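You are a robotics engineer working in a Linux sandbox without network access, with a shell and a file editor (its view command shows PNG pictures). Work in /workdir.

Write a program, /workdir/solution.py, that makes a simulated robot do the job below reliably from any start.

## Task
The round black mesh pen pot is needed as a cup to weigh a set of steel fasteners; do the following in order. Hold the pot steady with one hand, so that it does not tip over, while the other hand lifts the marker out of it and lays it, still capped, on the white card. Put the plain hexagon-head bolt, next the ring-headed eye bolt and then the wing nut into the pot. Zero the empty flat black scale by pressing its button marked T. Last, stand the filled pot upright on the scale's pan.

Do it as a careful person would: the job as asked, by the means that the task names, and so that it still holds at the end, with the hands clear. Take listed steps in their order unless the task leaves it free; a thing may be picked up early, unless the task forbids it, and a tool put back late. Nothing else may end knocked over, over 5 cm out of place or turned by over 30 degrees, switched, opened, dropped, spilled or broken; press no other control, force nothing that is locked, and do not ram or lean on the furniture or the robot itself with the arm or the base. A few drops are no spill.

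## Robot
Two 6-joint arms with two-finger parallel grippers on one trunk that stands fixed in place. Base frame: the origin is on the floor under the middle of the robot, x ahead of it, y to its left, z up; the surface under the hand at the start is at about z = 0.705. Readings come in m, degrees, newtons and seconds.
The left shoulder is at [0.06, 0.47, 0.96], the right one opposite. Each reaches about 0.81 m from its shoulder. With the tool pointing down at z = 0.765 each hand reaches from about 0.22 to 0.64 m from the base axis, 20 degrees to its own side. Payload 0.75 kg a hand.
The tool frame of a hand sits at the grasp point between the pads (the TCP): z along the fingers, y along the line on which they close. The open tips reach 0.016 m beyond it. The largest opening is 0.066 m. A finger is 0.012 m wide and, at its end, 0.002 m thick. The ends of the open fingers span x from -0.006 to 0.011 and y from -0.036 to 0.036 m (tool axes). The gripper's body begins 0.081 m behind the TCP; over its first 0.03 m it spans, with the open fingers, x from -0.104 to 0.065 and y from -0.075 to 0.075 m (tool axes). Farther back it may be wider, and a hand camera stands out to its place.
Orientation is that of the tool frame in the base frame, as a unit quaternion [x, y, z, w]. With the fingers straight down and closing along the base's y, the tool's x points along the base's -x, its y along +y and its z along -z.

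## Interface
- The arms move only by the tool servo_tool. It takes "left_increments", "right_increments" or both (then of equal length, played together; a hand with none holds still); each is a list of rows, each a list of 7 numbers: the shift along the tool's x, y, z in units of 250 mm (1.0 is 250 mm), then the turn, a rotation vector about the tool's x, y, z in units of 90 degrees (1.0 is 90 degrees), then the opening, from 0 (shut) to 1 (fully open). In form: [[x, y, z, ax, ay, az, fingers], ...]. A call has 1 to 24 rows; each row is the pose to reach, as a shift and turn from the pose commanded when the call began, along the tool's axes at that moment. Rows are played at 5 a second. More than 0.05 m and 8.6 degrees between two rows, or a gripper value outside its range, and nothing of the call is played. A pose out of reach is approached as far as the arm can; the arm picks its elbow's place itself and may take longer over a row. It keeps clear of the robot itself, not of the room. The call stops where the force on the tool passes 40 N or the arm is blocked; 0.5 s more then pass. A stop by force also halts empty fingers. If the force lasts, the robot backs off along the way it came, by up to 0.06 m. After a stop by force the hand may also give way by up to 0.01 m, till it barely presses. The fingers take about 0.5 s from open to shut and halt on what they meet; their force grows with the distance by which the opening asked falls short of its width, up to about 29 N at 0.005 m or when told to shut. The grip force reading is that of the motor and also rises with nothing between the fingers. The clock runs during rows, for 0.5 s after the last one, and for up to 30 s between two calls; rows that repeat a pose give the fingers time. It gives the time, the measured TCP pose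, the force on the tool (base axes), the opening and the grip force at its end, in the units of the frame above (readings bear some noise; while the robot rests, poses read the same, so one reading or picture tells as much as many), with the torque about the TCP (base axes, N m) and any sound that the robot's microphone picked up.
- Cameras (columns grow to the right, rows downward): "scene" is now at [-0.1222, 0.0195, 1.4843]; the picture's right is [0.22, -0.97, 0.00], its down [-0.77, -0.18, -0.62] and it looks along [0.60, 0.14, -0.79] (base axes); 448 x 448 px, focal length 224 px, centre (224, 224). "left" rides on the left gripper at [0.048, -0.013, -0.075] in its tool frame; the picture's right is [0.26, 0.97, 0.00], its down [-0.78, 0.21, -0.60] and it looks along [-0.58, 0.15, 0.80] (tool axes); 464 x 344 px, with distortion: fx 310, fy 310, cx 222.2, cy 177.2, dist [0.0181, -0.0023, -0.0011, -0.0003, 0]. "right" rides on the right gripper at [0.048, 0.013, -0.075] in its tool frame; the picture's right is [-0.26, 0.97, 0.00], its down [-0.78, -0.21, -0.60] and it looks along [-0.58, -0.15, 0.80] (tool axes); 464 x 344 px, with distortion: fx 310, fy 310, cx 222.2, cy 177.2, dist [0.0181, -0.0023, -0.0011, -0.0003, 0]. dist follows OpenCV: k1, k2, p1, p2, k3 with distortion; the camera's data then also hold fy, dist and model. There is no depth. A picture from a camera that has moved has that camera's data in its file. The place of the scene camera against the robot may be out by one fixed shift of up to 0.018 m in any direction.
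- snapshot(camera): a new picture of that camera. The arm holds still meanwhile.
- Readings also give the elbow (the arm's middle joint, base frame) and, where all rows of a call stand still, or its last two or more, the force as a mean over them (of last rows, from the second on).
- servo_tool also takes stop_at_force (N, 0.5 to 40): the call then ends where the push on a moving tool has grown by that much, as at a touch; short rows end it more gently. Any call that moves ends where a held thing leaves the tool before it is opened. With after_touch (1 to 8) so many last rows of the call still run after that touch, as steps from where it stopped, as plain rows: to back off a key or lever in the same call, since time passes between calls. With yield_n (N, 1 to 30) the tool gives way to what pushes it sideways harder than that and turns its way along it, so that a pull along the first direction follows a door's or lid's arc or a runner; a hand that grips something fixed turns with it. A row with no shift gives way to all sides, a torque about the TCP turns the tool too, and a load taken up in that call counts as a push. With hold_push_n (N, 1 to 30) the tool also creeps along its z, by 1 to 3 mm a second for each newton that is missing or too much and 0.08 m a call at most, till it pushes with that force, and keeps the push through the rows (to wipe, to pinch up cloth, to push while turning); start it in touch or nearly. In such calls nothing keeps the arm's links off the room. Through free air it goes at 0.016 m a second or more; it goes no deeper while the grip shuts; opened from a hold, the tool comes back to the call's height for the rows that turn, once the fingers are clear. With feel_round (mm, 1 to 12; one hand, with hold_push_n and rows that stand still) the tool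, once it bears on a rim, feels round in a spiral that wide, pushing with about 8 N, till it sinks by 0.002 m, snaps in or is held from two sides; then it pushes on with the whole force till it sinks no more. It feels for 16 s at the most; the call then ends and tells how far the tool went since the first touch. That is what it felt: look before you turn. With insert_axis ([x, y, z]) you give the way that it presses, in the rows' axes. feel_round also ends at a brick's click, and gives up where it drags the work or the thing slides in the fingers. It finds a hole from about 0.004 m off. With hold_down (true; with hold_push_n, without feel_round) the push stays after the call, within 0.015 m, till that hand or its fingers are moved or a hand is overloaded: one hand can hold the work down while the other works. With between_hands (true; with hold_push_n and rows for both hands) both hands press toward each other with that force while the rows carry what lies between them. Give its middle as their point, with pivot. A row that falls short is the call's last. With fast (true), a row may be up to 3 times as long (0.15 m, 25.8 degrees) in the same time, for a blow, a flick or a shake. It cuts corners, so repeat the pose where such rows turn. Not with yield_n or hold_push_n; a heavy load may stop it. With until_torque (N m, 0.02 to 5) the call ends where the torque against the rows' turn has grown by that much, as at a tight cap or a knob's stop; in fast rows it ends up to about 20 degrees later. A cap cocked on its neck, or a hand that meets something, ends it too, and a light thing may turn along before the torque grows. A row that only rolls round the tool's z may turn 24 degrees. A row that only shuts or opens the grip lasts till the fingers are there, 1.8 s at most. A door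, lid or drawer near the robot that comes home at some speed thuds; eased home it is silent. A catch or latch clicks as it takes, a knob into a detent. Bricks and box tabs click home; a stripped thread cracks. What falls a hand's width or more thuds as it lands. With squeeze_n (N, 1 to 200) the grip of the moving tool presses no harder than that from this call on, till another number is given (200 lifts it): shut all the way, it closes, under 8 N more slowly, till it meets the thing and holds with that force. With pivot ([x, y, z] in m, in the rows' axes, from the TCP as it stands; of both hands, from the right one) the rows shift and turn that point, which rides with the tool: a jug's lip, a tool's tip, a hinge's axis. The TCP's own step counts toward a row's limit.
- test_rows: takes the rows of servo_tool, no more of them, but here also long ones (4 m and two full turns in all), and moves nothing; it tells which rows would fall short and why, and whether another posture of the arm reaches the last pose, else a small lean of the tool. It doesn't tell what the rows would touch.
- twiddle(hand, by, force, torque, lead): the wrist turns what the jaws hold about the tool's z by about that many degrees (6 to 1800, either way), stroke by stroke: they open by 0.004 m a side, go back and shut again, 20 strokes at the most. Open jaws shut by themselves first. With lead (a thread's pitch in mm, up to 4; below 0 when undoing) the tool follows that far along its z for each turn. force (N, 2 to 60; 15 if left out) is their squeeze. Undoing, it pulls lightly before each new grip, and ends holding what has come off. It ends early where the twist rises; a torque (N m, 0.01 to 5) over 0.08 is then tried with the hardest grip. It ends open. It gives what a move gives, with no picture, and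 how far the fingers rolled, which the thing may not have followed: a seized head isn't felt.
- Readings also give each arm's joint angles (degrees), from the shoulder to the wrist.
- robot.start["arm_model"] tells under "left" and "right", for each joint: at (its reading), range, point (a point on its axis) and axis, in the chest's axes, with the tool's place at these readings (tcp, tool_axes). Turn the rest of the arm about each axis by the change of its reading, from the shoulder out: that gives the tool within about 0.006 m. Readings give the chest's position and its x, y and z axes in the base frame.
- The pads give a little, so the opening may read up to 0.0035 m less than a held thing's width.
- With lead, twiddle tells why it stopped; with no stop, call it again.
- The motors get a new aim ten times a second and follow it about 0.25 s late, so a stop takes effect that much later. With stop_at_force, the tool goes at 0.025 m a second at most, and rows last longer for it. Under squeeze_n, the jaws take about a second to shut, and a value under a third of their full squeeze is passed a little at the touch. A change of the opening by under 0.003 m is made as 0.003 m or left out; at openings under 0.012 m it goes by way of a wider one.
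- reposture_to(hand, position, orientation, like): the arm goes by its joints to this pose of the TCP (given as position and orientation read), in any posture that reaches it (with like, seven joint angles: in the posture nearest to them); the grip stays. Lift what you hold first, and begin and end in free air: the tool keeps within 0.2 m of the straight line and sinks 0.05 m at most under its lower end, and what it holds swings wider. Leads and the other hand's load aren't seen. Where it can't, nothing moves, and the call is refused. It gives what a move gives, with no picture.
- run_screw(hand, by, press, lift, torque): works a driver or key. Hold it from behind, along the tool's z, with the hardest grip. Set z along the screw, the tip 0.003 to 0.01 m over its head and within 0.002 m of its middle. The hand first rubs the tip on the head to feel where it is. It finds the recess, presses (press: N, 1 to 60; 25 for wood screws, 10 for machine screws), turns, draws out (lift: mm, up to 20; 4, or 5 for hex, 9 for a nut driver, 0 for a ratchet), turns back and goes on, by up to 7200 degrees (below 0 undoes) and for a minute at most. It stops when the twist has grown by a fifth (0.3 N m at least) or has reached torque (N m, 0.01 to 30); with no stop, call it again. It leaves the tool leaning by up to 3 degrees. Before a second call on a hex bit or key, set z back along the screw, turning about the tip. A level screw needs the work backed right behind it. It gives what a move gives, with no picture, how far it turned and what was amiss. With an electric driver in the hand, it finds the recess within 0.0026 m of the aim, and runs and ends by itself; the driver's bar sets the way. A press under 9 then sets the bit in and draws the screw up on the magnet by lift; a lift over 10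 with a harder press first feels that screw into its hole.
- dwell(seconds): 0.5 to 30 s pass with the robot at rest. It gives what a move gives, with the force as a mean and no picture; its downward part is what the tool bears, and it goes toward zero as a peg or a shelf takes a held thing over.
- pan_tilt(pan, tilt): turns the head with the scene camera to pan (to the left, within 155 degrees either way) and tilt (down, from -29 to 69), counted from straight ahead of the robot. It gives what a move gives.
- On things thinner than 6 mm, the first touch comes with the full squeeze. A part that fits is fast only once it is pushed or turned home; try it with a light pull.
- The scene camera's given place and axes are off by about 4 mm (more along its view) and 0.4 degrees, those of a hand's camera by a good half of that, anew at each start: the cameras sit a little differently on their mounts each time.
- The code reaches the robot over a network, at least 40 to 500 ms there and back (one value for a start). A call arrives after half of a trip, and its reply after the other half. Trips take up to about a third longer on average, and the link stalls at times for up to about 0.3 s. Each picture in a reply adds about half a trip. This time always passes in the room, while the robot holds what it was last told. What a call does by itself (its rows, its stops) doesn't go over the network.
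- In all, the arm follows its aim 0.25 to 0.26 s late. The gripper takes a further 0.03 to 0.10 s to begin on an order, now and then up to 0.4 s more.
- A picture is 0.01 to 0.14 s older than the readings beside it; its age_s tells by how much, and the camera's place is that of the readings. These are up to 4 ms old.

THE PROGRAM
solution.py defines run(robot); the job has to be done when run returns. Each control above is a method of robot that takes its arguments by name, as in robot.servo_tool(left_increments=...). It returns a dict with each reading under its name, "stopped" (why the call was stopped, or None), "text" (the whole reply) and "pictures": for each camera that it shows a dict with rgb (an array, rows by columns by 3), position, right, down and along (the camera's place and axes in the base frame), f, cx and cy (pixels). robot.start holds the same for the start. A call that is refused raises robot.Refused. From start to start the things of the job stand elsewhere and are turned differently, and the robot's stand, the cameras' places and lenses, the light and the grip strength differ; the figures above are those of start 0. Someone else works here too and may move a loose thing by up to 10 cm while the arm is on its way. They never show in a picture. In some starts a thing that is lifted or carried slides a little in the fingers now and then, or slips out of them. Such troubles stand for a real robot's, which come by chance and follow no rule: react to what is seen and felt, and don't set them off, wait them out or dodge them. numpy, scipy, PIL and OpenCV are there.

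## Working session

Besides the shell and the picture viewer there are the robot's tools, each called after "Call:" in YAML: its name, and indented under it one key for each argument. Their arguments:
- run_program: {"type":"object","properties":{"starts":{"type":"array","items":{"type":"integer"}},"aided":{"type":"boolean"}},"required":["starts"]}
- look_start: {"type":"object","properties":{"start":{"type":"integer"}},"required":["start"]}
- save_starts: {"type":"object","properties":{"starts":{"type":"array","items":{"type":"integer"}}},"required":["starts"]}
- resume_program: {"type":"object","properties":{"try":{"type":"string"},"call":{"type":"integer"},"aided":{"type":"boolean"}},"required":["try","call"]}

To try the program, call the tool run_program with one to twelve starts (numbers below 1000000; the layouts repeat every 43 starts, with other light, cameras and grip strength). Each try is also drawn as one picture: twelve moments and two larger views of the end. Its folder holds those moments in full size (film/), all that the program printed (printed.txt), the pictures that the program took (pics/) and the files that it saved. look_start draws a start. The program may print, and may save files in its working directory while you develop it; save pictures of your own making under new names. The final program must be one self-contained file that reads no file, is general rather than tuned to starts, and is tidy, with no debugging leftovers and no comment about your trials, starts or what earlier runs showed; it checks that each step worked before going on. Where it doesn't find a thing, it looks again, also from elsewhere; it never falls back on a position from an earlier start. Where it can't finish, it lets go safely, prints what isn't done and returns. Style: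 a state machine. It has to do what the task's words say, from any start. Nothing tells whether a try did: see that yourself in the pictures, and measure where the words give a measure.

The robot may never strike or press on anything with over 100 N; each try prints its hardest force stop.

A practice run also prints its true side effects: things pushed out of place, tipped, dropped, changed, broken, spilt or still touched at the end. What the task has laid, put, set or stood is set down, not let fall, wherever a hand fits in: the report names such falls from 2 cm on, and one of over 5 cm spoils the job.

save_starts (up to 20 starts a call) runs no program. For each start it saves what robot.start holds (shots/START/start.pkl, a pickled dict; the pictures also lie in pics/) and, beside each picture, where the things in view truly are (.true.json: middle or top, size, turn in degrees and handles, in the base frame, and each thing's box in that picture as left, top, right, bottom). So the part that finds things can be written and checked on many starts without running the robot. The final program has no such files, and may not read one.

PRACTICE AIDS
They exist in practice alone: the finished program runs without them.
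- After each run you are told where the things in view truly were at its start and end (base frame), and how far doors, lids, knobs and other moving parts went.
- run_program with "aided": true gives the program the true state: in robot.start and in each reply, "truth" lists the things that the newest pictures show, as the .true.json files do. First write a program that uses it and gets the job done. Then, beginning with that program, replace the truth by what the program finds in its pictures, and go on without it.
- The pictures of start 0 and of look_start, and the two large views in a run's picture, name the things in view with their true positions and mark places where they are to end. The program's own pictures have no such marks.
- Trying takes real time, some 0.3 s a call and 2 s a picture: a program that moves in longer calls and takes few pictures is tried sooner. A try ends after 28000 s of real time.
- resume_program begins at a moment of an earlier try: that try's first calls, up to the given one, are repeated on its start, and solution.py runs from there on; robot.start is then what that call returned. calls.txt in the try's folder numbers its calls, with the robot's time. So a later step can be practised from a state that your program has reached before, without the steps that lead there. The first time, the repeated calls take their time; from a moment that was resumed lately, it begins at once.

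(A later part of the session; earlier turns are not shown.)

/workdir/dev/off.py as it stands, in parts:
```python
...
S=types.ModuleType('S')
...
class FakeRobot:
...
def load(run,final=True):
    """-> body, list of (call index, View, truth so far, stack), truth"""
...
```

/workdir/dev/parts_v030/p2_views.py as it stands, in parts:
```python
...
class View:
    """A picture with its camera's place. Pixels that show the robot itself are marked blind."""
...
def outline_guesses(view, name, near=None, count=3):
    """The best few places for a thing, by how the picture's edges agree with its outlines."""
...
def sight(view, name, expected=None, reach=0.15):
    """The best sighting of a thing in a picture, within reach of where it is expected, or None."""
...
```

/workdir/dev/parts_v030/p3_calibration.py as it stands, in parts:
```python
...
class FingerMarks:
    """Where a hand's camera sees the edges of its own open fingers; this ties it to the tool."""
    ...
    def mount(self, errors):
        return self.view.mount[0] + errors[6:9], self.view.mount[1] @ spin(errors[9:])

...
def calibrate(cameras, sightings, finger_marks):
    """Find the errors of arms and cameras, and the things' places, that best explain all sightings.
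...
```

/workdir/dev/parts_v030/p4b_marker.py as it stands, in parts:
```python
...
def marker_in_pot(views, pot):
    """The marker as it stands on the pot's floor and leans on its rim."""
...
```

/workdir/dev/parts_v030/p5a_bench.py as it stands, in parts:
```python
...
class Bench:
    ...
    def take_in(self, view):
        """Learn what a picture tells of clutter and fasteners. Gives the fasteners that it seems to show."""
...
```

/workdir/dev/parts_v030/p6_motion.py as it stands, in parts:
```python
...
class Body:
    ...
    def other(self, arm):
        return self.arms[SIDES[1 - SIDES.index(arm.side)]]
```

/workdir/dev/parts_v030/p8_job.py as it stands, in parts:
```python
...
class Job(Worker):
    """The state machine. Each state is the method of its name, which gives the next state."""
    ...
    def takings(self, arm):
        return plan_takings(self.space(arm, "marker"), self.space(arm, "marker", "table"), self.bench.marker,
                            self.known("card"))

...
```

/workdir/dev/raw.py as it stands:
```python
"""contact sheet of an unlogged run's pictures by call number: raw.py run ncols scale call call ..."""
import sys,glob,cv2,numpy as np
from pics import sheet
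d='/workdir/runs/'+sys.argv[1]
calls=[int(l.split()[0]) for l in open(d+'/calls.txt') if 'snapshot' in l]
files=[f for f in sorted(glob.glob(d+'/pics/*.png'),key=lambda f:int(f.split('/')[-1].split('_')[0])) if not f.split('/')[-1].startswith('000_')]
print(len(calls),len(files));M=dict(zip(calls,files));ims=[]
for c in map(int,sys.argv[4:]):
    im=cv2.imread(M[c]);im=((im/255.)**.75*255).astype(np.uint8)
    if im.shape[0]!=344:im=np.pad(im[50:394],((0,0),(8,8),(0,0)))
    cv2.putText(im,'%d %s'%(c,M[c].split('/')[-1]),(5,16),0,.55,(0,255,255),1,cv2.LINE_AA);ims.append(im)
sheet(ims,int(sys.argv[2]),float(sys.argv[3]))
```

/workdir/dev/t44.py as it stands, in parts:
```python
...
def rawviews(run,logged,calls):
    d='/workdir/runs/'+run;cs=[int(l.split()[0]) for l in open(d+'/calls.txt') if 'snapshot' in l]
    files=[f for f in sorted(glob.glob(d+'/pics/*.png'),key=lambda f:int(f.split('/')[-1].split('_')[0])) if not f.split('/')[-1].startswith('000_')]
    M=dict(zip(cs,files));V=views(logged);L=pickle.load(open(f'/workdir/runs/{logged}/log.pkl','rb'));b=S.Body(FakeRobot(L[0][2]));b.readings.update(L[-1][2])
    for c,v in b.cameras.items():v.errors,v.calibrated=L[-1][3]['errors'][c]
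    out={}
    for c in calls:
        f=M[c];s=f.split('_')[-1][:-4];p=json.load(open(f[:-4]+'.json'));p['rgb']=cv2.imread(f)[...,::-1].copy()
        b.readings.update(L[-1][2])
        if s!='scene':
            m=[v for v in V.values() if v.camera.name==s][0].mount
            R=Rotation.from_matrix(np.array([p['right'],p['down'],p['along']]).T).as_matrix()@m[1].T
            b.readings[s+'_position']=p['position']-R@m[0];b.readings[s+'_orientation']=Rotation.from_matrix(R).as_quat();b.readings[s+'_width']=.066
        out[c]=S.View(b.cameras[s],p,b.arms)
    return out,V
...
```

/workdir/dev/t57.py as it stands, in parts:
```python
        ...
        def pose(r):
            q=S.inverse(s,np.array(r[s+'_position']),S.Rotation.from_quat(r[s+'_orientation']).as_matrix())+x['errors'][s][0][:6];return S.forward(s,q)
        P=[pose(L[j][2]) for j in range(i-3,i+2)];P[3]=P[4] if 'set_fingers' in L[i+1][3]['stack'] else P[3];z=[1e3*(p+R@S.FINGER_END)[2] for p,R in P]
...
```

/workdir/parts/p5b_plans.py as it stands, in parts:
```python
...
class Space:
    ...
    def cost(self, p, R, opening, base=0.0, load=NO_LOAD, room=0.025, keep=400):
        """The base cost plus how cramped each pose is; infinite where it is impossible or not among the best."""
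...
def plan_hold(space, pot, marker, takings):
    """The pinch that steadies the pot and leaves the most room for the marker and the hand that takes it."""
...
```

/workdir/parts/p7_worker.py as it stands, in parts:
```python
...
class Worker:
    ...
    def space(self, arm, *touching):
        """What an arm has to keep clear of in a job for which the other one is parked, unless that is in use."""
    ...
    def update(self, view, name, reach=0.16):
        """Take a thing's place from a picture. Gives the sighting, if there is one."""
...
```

View /workdir/dev/s.png

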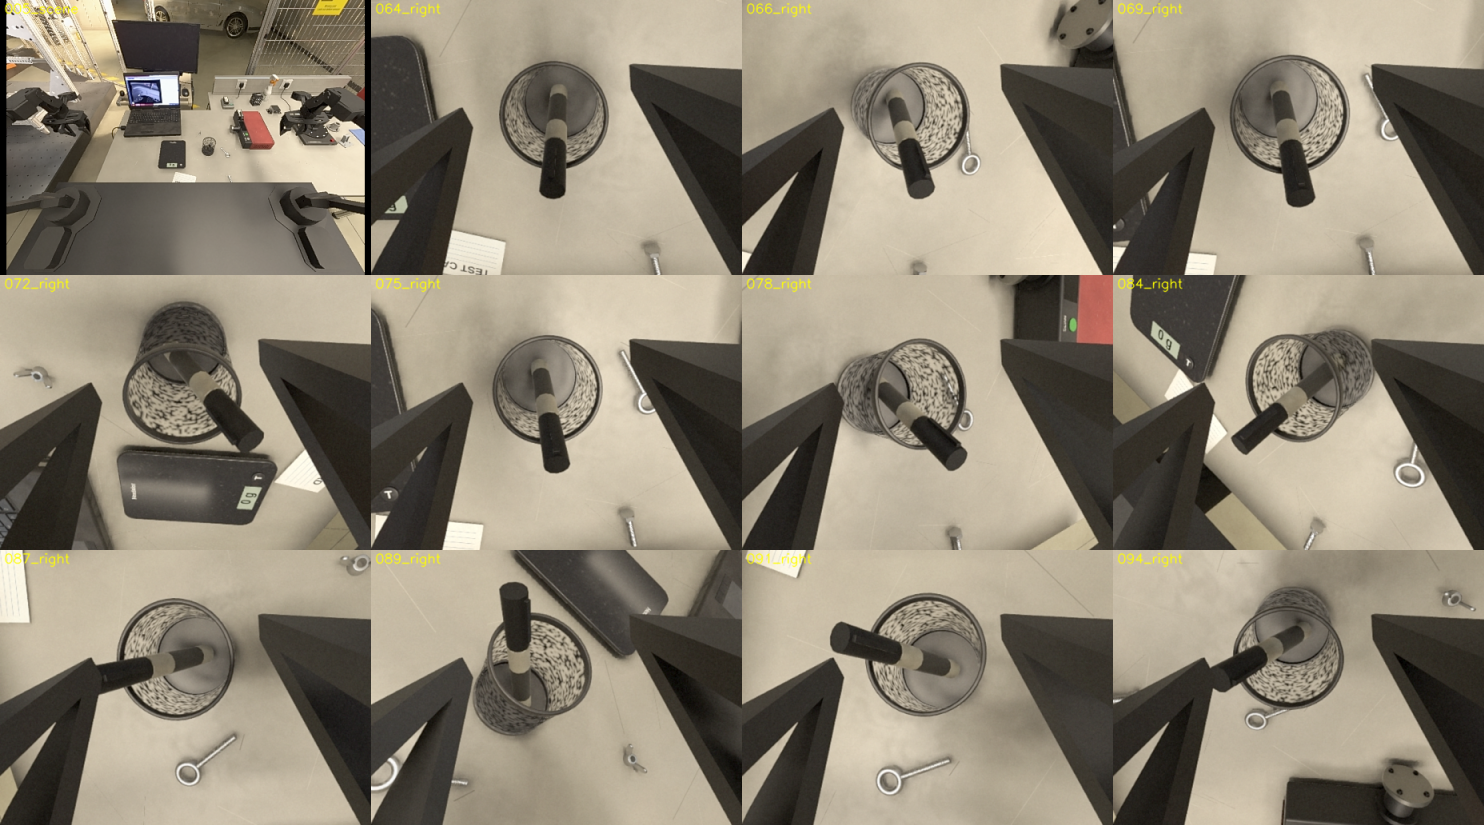

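```bash
cd /workdir; sed -n 1,90p parts/p2_views.py; cat runs/035_start399/pics/008_left.json | head -c 700; cat parts/p3_calibration.py
```

```text
# ---------------------------------------------------------------------------------------------
# Pictures
# ---------------------------------------------------------------------------------------------

class Camera:
    """What has been learnt of the errors in a camera's given place.

    A hand's camera is off by the offsets of its arm's joints and by a shift and a turn on its
    mount. The scene camera has only the latter.
    """

    def __init__(self, name):
        self.name = name
        self.errors = np.zeros(12)
        self.calibrated = False
        on_hand = name in SIDES
        self.spread = np.repeat([2.5 * DEG, 0.0025, 0.3 * DEG] if on_hand else [1, 0.012, 0.5 * DEG], [6, 3, 3])


class View:
    """A picture with its camera's place. Pixels that show the robot itself are marked blind."""

    def __init__(self, camera, picture, arms):
        self.camera = camera
        self.rgb = np.asarray(picture["rgb"])
        self.size = np.array(self.rgb.shape[1::-1])
        self.focal = np.array([picture["f"], picture.get("fy", picture["f"])], float)
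        self.centre = np.array([picture["cx"], picture["cy"]], float)
        self.dist = np.asarray(picture.get("dist", np.zeros(5)), float)
        axes = np.array([picture["right"], picture["down"], picture["along"]], float).T
        self.given = np.asarray(picture["position"], float), Rotation.from_matrix(axes).as_matrix()
        own = arms.get(camera.name)
        if own:
            p, R = own.read_pose()
            self.q, self.opening = inverse(own.side, p, R), own.width
            self.mount = (self.given[0] - p) @ R, R.T @ self.given[1]
        self.blind = self._robot_mask(arms)
        grey = self.rgb.astype(np.float32).mean(2)
        level = np.percentile(grey[~self.blind] if (~self.blind).sum() > 100 else grey, 75)
        self.shade = np.sqrt(grey / max(level, 40.0)).astype(np.float32)
        smooth = cv2.GaussianBlur(self.shade, (0, 0), 0.8)
        self.slope = [cv2.Sobel(smooth, -1, *order) / 8 for order in ((1, 0), (0, 1))]

    def pose(self, errors=None):
        """The camera's true place and axes, by the given errors or by those learnt so far."""
        e = self.camera.errors if errors is None else errors
        if self.camera.name not in SIDES:
            return self.given[0] + e[6:9], self.given[1] @ spin(e[9:])
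        p, R = forward(self.camera.name, self.q + e[:6])
        return p + R @ (self.mount[0] + e[6:9]), R @ self.mount[1] @ spin(e[9:])

    def project(self, points, pose=None):
        p, R = pose or self.pose()
        local = (points - p) @ R
        depth = np.maximum(local[..., 2], 1e-4)
        x, y = local[..., 0] / depth, local[..., 1] / depth
        k1, k2, p1, p2 = self.dist[:4]
        r2 = np.minimum(x * x + y * y, 3.0)
        gain = 1 + k1 * r2 + k2 * r2 * r2
        return self.centre + self.focal * np.stack([x * gain + 2 * p1 * x * y + p2 * (r2 + 2 * x * x),
                                                    y * gain + 2 * p2 * x * y + p1 * (r2 + 2 * y * y)], -1)

    def pixel_size(self, point):
        p, R = self.pose()
        return max((point - p) @ R[:, 2], 0.02) / self.focal[0]

    def clear(self, pixels):
        """Which pixels lie in the picture and off the robot."""
        inside = ((pixels >= 1) & (pixels <= self.size - 2)).all(-1)
        i = np.round(np.clip(pixels, 0, self.size - 1)).astype(int)
        return inside & ~self.blind[i[..., 1], i[..., 0]]

    def plan(self, image, grid, z):
        """The image as seen from above on the level z, and where it is valid."""
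        pixels = np.clip(self.project(grid.points(z)), -9, 999).astype(np.float32)
        top = cv2.remap(image, pixels[..., 0], pixels[..., 1], cv2.INTER_LINEAR, borderMode=cv2.BORDER_REPLICATE)
        return top, self.clear(pixels)

    def cover(self, solids, border):
        """The pixels that convex solids cover, with a border of so many pixels."""
        mask = np.zeros(self.rgb.shape[:2], np.uint8)
        p, R = self.pose()
        for solid in solids:
            local = (solid - p) @ R
            local = local[local[:, 2] > 0.002]
            if len(local) > 2:
                pixels = self.centre + self.focal * local[:, :2] / local[:, 2:]
                cv2.fillConvexPoly(mask, cv2.convexHull(np.round(pixels).astype(np.int32)), 1)
        return cv2.dilate(mask, disc(border)) > 0

{"position": [0.2991, 0.2736, 1.0219], "right": [-0.2319, 0.7923, -0.5643], "down": [0.8904, 0.4066, 0.205], "along": [0.3918, -0.4549, -0.7998], "f": 310.0, "cx": 222.2, "cy": 177.2, "fy": 310.0, "dist": [0.0181, -0.0023, -0.0011, -0.0003, 0], "model": "radial", "age_s": 0.078}# ---------------------------------------------------------------------------------------------
# Calibration
# ---------------------------------------------------------------------------------------------

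class FingerMarks:
    """Where a hand's camera sees the edges of its own open fingers; this ties it to the tool."""

    def __init__(self, views):
        self.view = views[0]
        lightest = cv2.GaussianBlur(np.percentile([view.shade for view in views], 80, axis=0), (0, 0), 0.8)
        slope = [cv2.Sobel(lightest, -1, *order) / 8 for order in ((1, 0), (0, 1))]
        edges = np.repeat(np.vstack([FINGER_EDGES, FINGER_EDGES * (1, -1, 1)]), 8, axis=0)
        tangents = edges[:, 1] - edges[:, 0]
        points = edges[:, 0] + np.resize(np.linspace(0, 1, 8), len(edges))[:, None] * tangents
        errors = np.zeros(12)
        for reach in (22, 10, 4):
            _, found, pixels, across = find_edges(self.view, points, unit(tangents), unit(edges[:, 2]), reach,
                                                  self.mount(errors), slope)
            self.points, self.pixels, self.across = points[found], pixels[found], across[found]
            errors[6:9] = least_squares(lambda x: np.r_[self.misses(np.r_[np.zeros(6), x, np.zeros(3)]), x / 0.005],
                                        errors[6:9], loss="cauchy", f_scale=reach / 4, x_scale=0.001).x

    def mount(self, errors):
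        return self.view.mount[0] + errors[6:9], self.view.mount[1] @ spin(errors[9:])

    def misses(self, errors):
        return dot(self.view.project(self.points, self.mount(errors)) - self.pixels, self.across)


def calibrate(cameras, sightings, finger_marks):
    """Find the errors of arms and cameras, and the things' places, that best explain all sightings.

    Sets the cameras' errors. Gives the things and the sightings that agree with them.
    """
    firsts = {}
    for sighting in sorted(sightings, key=lambda s: not s.shows_display):
        firsts.setdefault(sighting.thing.name, sighting.thing)
    spread = np.r_[np.concatenate([camera.spread for camera in cameras.values()]), [0.1, 0.1, 1.0] * len(firsts)]

    def unpack(x):
        errors, moves = np.split(x * spread, [12 * len(cameras)])
        return (dict(zip(cameras, errors.reshape(-1, 12))),
                {name: Thing(name, first.p[:2] + move[:2], first.yaw + move[2])
                 for (name, first), move in zip(firsts.items(), moves.reshape(-1, 3))})

    def misses(sighting, errors, things):
        thing, view = things[sighting.thing.name], sighting.view
        yaw = thing.yaw + np.pi * round((sighting.thing.yaw - firsts[thing.name].yaw) / np.pi)
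        points = place(thing.p, turn(2, yaw), sighting.points)
        return dot(view.project(points, view.pose(errors[view.camera.name])) - sighting.pixels, sighting.across)

    def residuals(x):
        errors, things = unpack(x)
        groups = [misses(s, errors, things) for s in sightings]
        groups += [2 * marks.misses(errors[side]) for side, marks in finger_marks.items()]
        return np.concatenate([group / (0.7 * np.sqrt(max(len(group), 6) / 6)) for group in groups] + [x])

    x = np.zeros(len(spread))
    for softness in (4.0, 1.0, 0.5):
        x = least_squares(residuals, x, loss="cauchy", f_scale=softness, max_nfev=12, ftol=1e-4).x
        limit = 10 * softness
        sightings = [s for s in sightings if np.sqrt(np.mean(misses(s, *unpack(x)) ** 2)) < limit]
    errors, things = unpack(x)
    for name, camera in cameras.items():
        camera.errors = errors[name]
    return {s.thing.name: things[s.thing.name] for s in sightings}, sightings
```

```bash
cd /workdir/dev; cat > t58.py <<'EOF'
"""survey of an unlogged run, rebuilt from its pictures; mounts and scene arm poses come from a logged run of the same start"""
from off import *
import pics
run,logged=sys.argv[1:3]
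L=pickle.load(open(f'/workdir/runs/{logged}/log.pkl','rb'));r=FakeRobot(L[0][2]);r.Refused=KeyError;j=S.Job(r);b=j.body
start=dict(b.readings);mount={s:S.View(b.cameras[s],L[0][2]['pictures'][s],b.arms).mount for s in S.SIDES}
for n,k,rr,x in L[1:]:
    b.readings.update(rr)
    if n=='snapshot':break
parked=dict(b.readings)
def view(f):
    c=f.split('_')[-1][:-4];pic=json.load(open(f[:-4]+'.json'));pic['rgb']=cv2.imread(f)[...,::-1].copy();b.readings=dict(parked)
    if c!='scene':
        R=np.array([pic['right'],pic['down'],pic['along']]).T@mount[c][1].T;R=S.Rotation.from_matrix(R)
        b.readings[c+'_orientation']=R.as_quat();b.readings[c+'_position']=pic['position']-R.as_matrix()@mount[c][0]
    return S.View(b.cameras[c],pic,b.arms)
F=sorted(glob.glob(f'/workdir/runs/{run}/pics/*.png'))[3:];V=[view(f) for f in F[:15]];b.readings=dict(parked)
scene=V[0];sg=[s for name in S.CONVINCING if (s:=S.sight(scene,name))]
rough={name:S.outline_guesses(scene,name)[0] for name in('scale','pot')};rough.update({s.thing.name:s.thing for s in sg})
for v in V[1:]:
    for name in S.CONVINCING:
        if s:=S.sight(v,name,rough.get(name),.12):sg.append(s);rough.setdefault(name,s.thing)
things,kept=S.calibrate(b.cameras,sg,{s:S.FingerMarks([v for v in V if v.camera.name==s]) for s in S.SIDES})
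for s in sg:
    if s.thing.name=='card':print(V.index(s.view),s.thing.p,round(np.degrees(s.thing.yaw)),s in kept)
print({n:(t.p,round(np.degrees(t.yaw))) for n,t in things.items()})
for c in b.cameras.values():c.calibrated=True
j.things.update(things);j.bench.marker=S.marker_in_pot([s.view for s in kept if s.thing.name=='pot'],things['pot'])
for v in V:j.bench.take_in(v)
print({n:(t.p,round(np.degrees(t.yaw))) for n,t in j.things.items()},j.bench.marker.top)
for arm in j.arms.values():
    try:t=j.takings(b.other(arm));print(arm.side,len(t.cost),t.cost.min());print(S.plan_hold(j.space(arm,'pot'),things['pot'],j.bench.marker,t).cost)
    except Exception as e:print(arm.side,repr(e))
EOF
python3 t58.py 035_start399 036_start399; ls ../runs/036_start399/pics | grep png | tr '\n' ' '; python3 raw.py 035_start399 5 0.55 $(grep snapshot ../runs/035_start399/calls.txt | head -15 | cut -d' ' -f1)
```

```text
3 [ 0.206 -0.146  0.705] 90 True
{'scale': (array([0.423, 0.08 , 0.705]), 0), 'pot': (array([ 0.454, -0.15 ,  0.705]), 0), 'card': (array([ 0.127, -0.272,  0.705]), 89)}
{'scale': (array([0.423, 0.08 , 0.705]), 0), 'pot': (array([ 0.454, -0.15 ,  0.705]), 0), 'card': (array([ 0.127, -0.272,  0.705]), 89), 'wing nut': (array([ 0.606, -0.107,  0.705]), 166), 'bolt': (array([ 0.24 , -0.262,  0.705]), 194), 'eye bolt': (array([ 0.441, -0.262,  0.705]), 30)} [ 0.413 -0.151  0.836]
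left NoWay('the right hand has no way to take the marker to the card')
right NoWay('the left hand has no way to take the marker to the card')
000_left.png 000_right.png 000_scene.png 005_scene.png 008_left.png 012_left.png 016_left.png 019_left.png 025_left.png 028_left.png 031_left.png 035_right.png 039_right.png 043_right.png 046_right.png 050_right.png 053_right.png 055_right.png 056_scene.png 39 39
```

View /workdir/dev/s.png

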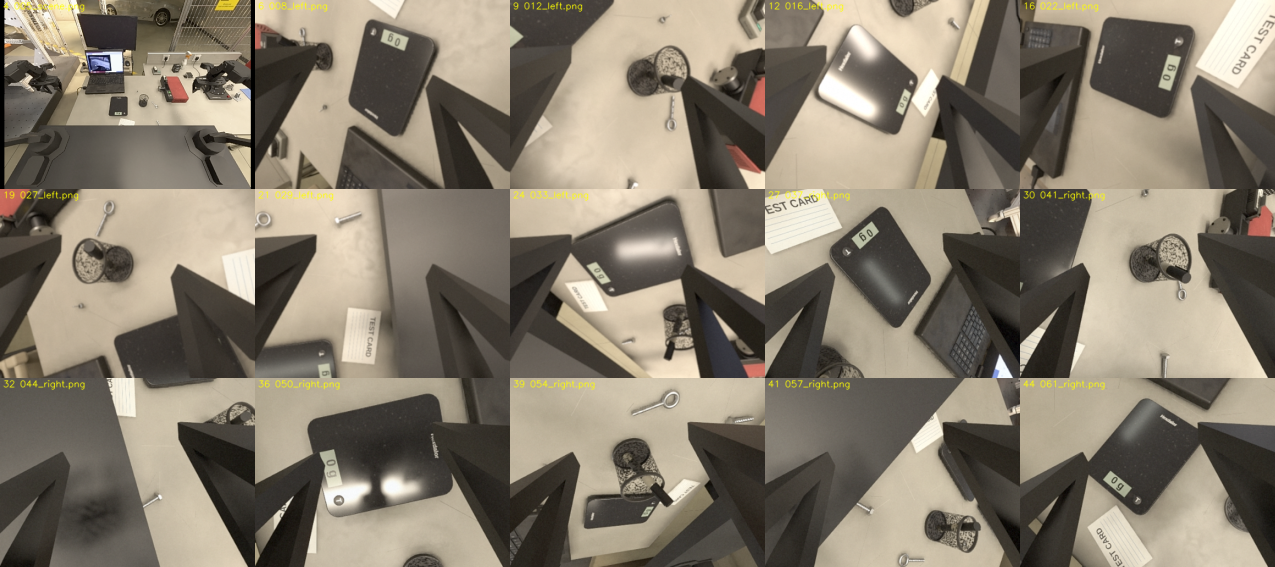

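```bash
cd /workdir
sed -n 90,338p parts/p2_views.py
```

```text
    def _robot_mask(self, arms):
        solids = [box_surface((0.0, -0.62, DECK_TOP - 0.02), (DECK_FRONT, 0.62, DECK_TOP), 0.05)]
        for arm in arms.values():
            elbow, wrist, p, R = arm_points(arm.side, arm.q)
            solids += finger_solids(p, R, arm.width) + [place(p, R, arm.load)]
            if arm.side != self.camera.name:
                ball = box_surface([-0.03] * 3, [0.03] * 3, 0.06)
                solids += [place(p, R, box_surface(low, high, 0.2)) for low, high in BODY]
                solids += [np.vstack([a + ball, b + ball]) for a, b in ((SHOULDER[arm.side], elbow), (elbow, wrist))]
        return self.cover(solids, 3 if self.camera.name not in SIDES else 7 if self.camera.calibrated else 18)


def finger_solids(p, R, opening):
    return [place(p, R, finger[i:i + 2].reshape(-1, 3))
            for finger in finger_corners(opening) for i in range(len(FINGER) - 1)]


def disc(radius):
    return cv2.getStructuringElement(cv2.MORPH_ELLIPSE, (2 * int(radius) + 1,) * 2)


class Grid:
    """Square cells over a part of the table; rows run along x and columns along y."""

    def __init__(self, low, high, cell):
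        self.low, self.cell = np.asarray(low, float)[:2], cell
        self.shape = tuple(np.ceil((np.asarray(high)[:2] - self.low) / cell).astype(int) + 1)

    @classmethod
    def around(cls, point, half, cell):
        return cls(point[:2] - half, point[:2] + half, cell)

    def points(self, z):
        x, y = np.meshgrid(*[self.low[k] + self.cell * np.arange(self.shape[k]) for k in (0, 1)], indexing="ij")
        return np.stack([x, y, np.full_like(x, z)], -1)

    def at(self, index):
        return self.low + self.cell * np.asarray(index, float)


WORK_AREA = (0.16, -0.50), (0.78, 0.50)


def in_work_area(p):
    return ((p[..., :2] > WORK_AREA[0]) & (p[..., :2] < WORK_AREA[1])).all(-1)


def sample(image, pixels):
    return map_coordinates(image, [pixels[..., 1], pixels[..., 0]], order=1, mode="nearest")


def find_edges(view, points, tangents, bright, reach, pose=None, image=None):
    """Look across each model edge for the steepest rise in brightness toward its bright side.

    Gives which edges were in sight, which were found, the pixels found and the directions across.
    """
    pixels = view.project(points, pose)
    along = view.project(points + 1e-3 * tangents, pose) - pixels
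    across = unit(along[:, ::-1] * (1, -1))
    across *= np.where(dot(view.project(points + 1e-3 * bright, pose) - pixels, across) < 0, -1, 1)[:, None]
    steps = np.arange(-reach, reach + 0.1, 0.25)
    track = pixels[:, None] + steps[:, None] * across[:, None]
    slope = view.slope if image is None else image
    rise = sample(slope[0], track) * across[:, :1] + sample(slope[1], track) * across[:, 1:]
    beyond = sample(view.shade, track + 2 * across[:, None]) if image is None else 1.0
    best = (rise * np.minimum(beyond, 1.0) ** 2).argmax(1)
    seen = view.clear(track[:, ::4]).all(1) if image is None else np.ones(len(points), bool)
    found = seen & (rise.max(1) > 0.008) & (best > 0) & (best < len(steps) - 1)
    return seen, found, pixels + steps[best][:, None] * across, across


# ---------------------------------------------------------------------------------------------
# The scale, the card and the pot, found by their outlines
# ---------------------------------------------------------------------------------------------

class Thing:
    """Where a thing stands: the middle of its foot and its turn about the vertical."""

    def __init__(self, form, xy, yaw, score=1.0, level=TABLE):
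        self.form, self.name = form, form.removeprefix("tipped ")
        self.p, self.score = np.array([xy[0], xy[1], level]), score
        self.yaw = 0.0 if form == "pot" else float(yaw)
        self.whole = True   # whether all of it was in sight

    @property
    def axes(self):
        return turn(2, self.yaw)

    def point(self, x, y, z=0.0):
        return self.p + self.axes @ (x, y, z)

    def shift_from(self, other):
        return np.linalg.norm(self.p - other.p)


def rectangle(middle, half, z, corner, spacing):
    """Points along the straight sides of a rectangle, with their outward normals."""
    points, normals = [], []
    for axis, sign in itertools.product((0, 1), (-1, 1)):
        span = half[1 - axis] - corner
        for t in np.linspace(-span, span, int(2 * span / spacing) + 1):
            normal = sign * np.eye(3)[axis]
            points.append(np.array([*middle, z]) + normal * half[axis] + t * np.eye(3)[1 - axis])
            normals.append(normal)
    return np.array(points), np.array(normals)


def ring(radius, z, count=48):
    normals = heading(np.linspace(0, 2 * np.pi, count, endpoint=False))
    return radius * normals + z * UP, normals


def outline(points, normals, brighter, facing):
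    """One level outline. brighter: 1 outside, -1 inside. facing: 1 or -1 if it shows only on the
    side toward or away from the camera, 0 if all round."""
    return {"points": points, "normals": normals, "brighter": brighter, "facing": facing}


OUTLINES = {
    "scale": [outline(*rectangle((0, 0), SCALE_HALF, SCALE_HEIGHT, 0.022, 0.007), 1, -1),
              outline(*rectangle(DISPLAY_AT, DISPLAY_HALF, SCALE_HEIGHT, 0.003, 0.004), -1, 0)],
    "card": [outline(*rectangle((0, 0), CARD_HALF, CARD_HEIGHT, 0.004, 0.006), -1, 0)],
    "pot": [outline(*ring(POT_RADIUS, POT_HEIGHT), 1, -1), outline(*ring(POT_RADIUS, 0.0), 1, 1)],
    "marker": [outline(*rectangle((0, 0), (MARKER_LENGTH / 2, MARKER_RADIUS), 0.01, 0.002, 0.005), 1, 0)],
}
SEARCH_TURNS = {"scale": 360, "card": 180, "marker": 180, "pot": 1}


def outline_guesses(view, name, near=None, count=3):
    """The best few places for a thing, by how the picture's edges agree with its outlines."""
    cell, level = 0.003, TABLE if near is None or name != "pot" else near[2]
    grid = Grid(np.subtract(WORK_AREA[0], 0.1), np.add(WORK_AREA[1], 0.1), cell) if near is None \
        else Grid.around(near, 0.27 if name == "scale" else 0.2, cell)
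    blur = cv2.GaussianBlur(view.shade, (0, 0), 0.5 if view.camera.name not in SIDES else 1.2)
    fields = []
    for part in OUTLINES[name]:
        top, valid = view.plan(blur, grid, level + part["points"][0, 2])
        top = cv2.GaussianBlur(top, (0, 0), 0.8)
        slope = cv2.Sobel(top, -1, 0, 1) / 8 + 1j * cv2.Sobel(top, -1, 1, 0) / 8
        weak = 0.006 if name == "card" else 0.03
        fields.append(np.fft.fft2(slope / (np.abs(slope) + weak) * valid))
    best, best_yaw = np.full(grid.shape, -np.inf), np.zeros(grid.shape)
    for yaw in np.arange(0, SEARCH_TURNS[name], 4) * DEG:
        score = 0
        for part, field in zip(OUTLINES[name], fields):
            cells = np.round(place(np.zeros(3), turn(2, yaw), part["points"])[:, :2] / cell).astype(int)
            normals = part["normals"] @ turn(2, yaw).T * part["brighter"] / len(cells)
            kernel = np.zeros(grid.shape, np.complex64)
            np.add.at(kernel, (cells[:, 0], cells[:, 1]), normals[:, 0] + 1j * normals[:, 1])
            agreement = np.fft.ifft2(field * np.conj(np.fft.fft2(kernel))).real.astype(np.float32)
            if name == "pot" and not view.camera.calibrated:
                agreement = cv2.dilate(agreement, np.ones((3, 3), np.uint8))
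            score = score + agreement / len(fields)
        best_yaw[score > best] = yaw
        best = np.maximum(best, score)
    guesses = []
    for _ in range(count):
        i = np.unravel_index(best.argmax(), grid.shape)
        guesses.append(Thing(name, grid.at(i), best_yaw[i], best[i], level))
        best[max(i[0] - 8, 0):i[0] + 9, max(i[1] - 8, 0):i[1] + 9] = -np.inf
    return guesses


class Sighting:
    """A thing's outlines fitted to the edges of one picture."""

    def __init__(self, view, guess):
        self.view = view
        parts = OUTLINES[guess.name]
        points, normals = (np.vstack([part[key] for part in parts]) for key in ("points", "normals"))
        counts = [len(part["points"]) for part in parts]
        brighter, facing = (np.repeat([part[key] for part in parts], counts) for key in ("brighter", "facing"))
        eye = view.pose()
        toward = dot(unit(eye[0] - place(guess.p, guess.axes, points)), normals @ guess.axes.T)
        shown = (facing == 0) | (facing * toward > 0.02)
        # Before calibration the thing may seem to float or lean, so the fit leaves that free.
        loose = not view.camera.calibrated and view.camera.name in SIDES
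        spread = np.array([1, 1, 0.012, 0.05, 0.05, 1] if loose else [0.02, 0.02, 0.0005, 0.003, 0.003, 1])
        spread[5] = 1e-4 if guess.name == "pot" else 1
        x = np.zeros(6)

        def posed(x):
            return guess.p + x[:3], spin(x[3:]) @ guess.axes

        def misses(x):
            return dot(view.project(place(*posed(x), points[found]), eye) - pixels[found], across[found])

        rough = 0.005 / view.pixel_size(guess.p)
        for reach in (rough + 3 + 2 * loose, rough / 2 + 2.5, 2.5):
            p, R = posed(x)
            seen, found, pixels, across = find_edges(view, place(p, R, points), np.cross(UP, normals) @ R.T,
                                                     normals @ R.T * brighter[:, None], round(reach), eye)
            seen, found = seen & shown, found & shown
            x = least_squares(lambda x: np.r_[misses(x), x / spread], x, loss="cauchy", x_scale=0.01, max_nfev=25).x
        found[found] = np.abs(misses(x)) < max(1.2, 0.0008 / view.pixel_size(guess.p))
        self.points, self.pixels, self.across = points[found], pixels[found], across[found]
        self.thing = Thing(guess.name, guess.p + x[:3], guess.yaw + x[5], guess.score, guess.p[2])
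        self.in_sight = int(seen.sum())
        splits = np.cumsum(counts)[:-1]
        self.counts = [int(f.sum()) for f in np.split(found, splits)]
        self.shares = [count / max(s.sum(), 6) for count, s in zip(self.counts, np.split(seen, splits))]
        self.support = 2 * found.sum() - seen.sum()
        self.darker_side = np.median(sample(view.shade, self.pixels - 3 * self.across)) if found.any() else 0.0
        spans = normals[found, :2]
        self.firmness = np.linalg.eigvalsh(spans.T @ spans)[0] if found.any() else 0.0

    @property
    def convincing(self):
        """Whether enough of the outline was found to tell the thing's place."""
        share = self.shares[0] if self.thing.name == "scale" else sum(self.counts) / max(self.in_sight, 1)
        marks = share, sum(self.counts), self.firmness, self.darker_side
        return in_work_area(self.thing.p) and np.all(np.greater_equal(marks, CONVINCING[self.thing.name]))

    def agrees(self, expected):
        """Whether the little that is in sight fits the expected place."""
        return sum(self.counts) >= max(6, 0.6 * self.in_sight + 1) and self.thing.shift_from(expected) < 0.008

    @property
    def shows_display(self):
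        return self.thing.name == "scale" and self.shares[1] >= 0.75 and self.counts[1] >= 15


# The least share and number of outline points found, their spread of directions, and the shade beside them.
CONVINCING = {"scale": (0.7, 35, 8, 0), "card": (0.85, 30, 6, 0.72), "pot": (0.75, 18, 4, 0)}


def sight(view, name, expected=None, reach=0.15):
    """The best sighting of a thing in a picture, within reach of where it is expected, or None."""
    guesses = [expected] if expected else []
    for guess in outline_guesses(view, name, expected and expected.p):
        if not expected or guess.shift_from(expected) < reach:
            guesses += [guess] + [Thing(name, guess.p, guess.yaw + np.pi)] * (name == "scale")
    sightings = [s for s in (Sighting(view, guess) for guess in guesses) if s.convincing]
    return max(sightings, key=lambda s: s.support, default=None)


def pot_on_scale(view, pan):
    """On the scale the pot is dark against dark. It is found by the fine round lines of its rim."""
    grid = Grid.around(pan, 0.13, 0.001)
    top, valid = view.plan(view.shade, grid, pan[2] + POT_HEIGHT)
    fine = cv2.GaussianBlur(top, (0, 0), 0.6) - cv2.GaussianBlur(top, (0, 0), 2.0)
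    slope = cv2.Sobel(fine, -1, 0, 1) + 1j * cv2.Sobel(fine, -1, 1, 0)
    lines = gaussian_filter(slope ** 2, 1.0) / (gaussian_filter(np.abs(slope) ** 2, 1.0) + 0.02 ** 2) * valid
    spokes = (grid.points(0.0) - pan) @ (1, 1j, 0)
    rim = (np.abs(np.abs(spokes) - POT_RADIUS + 0.001) < 0.002) * np.exp(2j * np.angle(spokes))
    score = fftconvolve(lines, np.conj(rim), "same").real / np.abs(rim).sum()
    i = np.unravel_index(score.argmax(), score.shape)
    return Thing("pot", grid.at(i), 0.0, score[i], pan[2])
```

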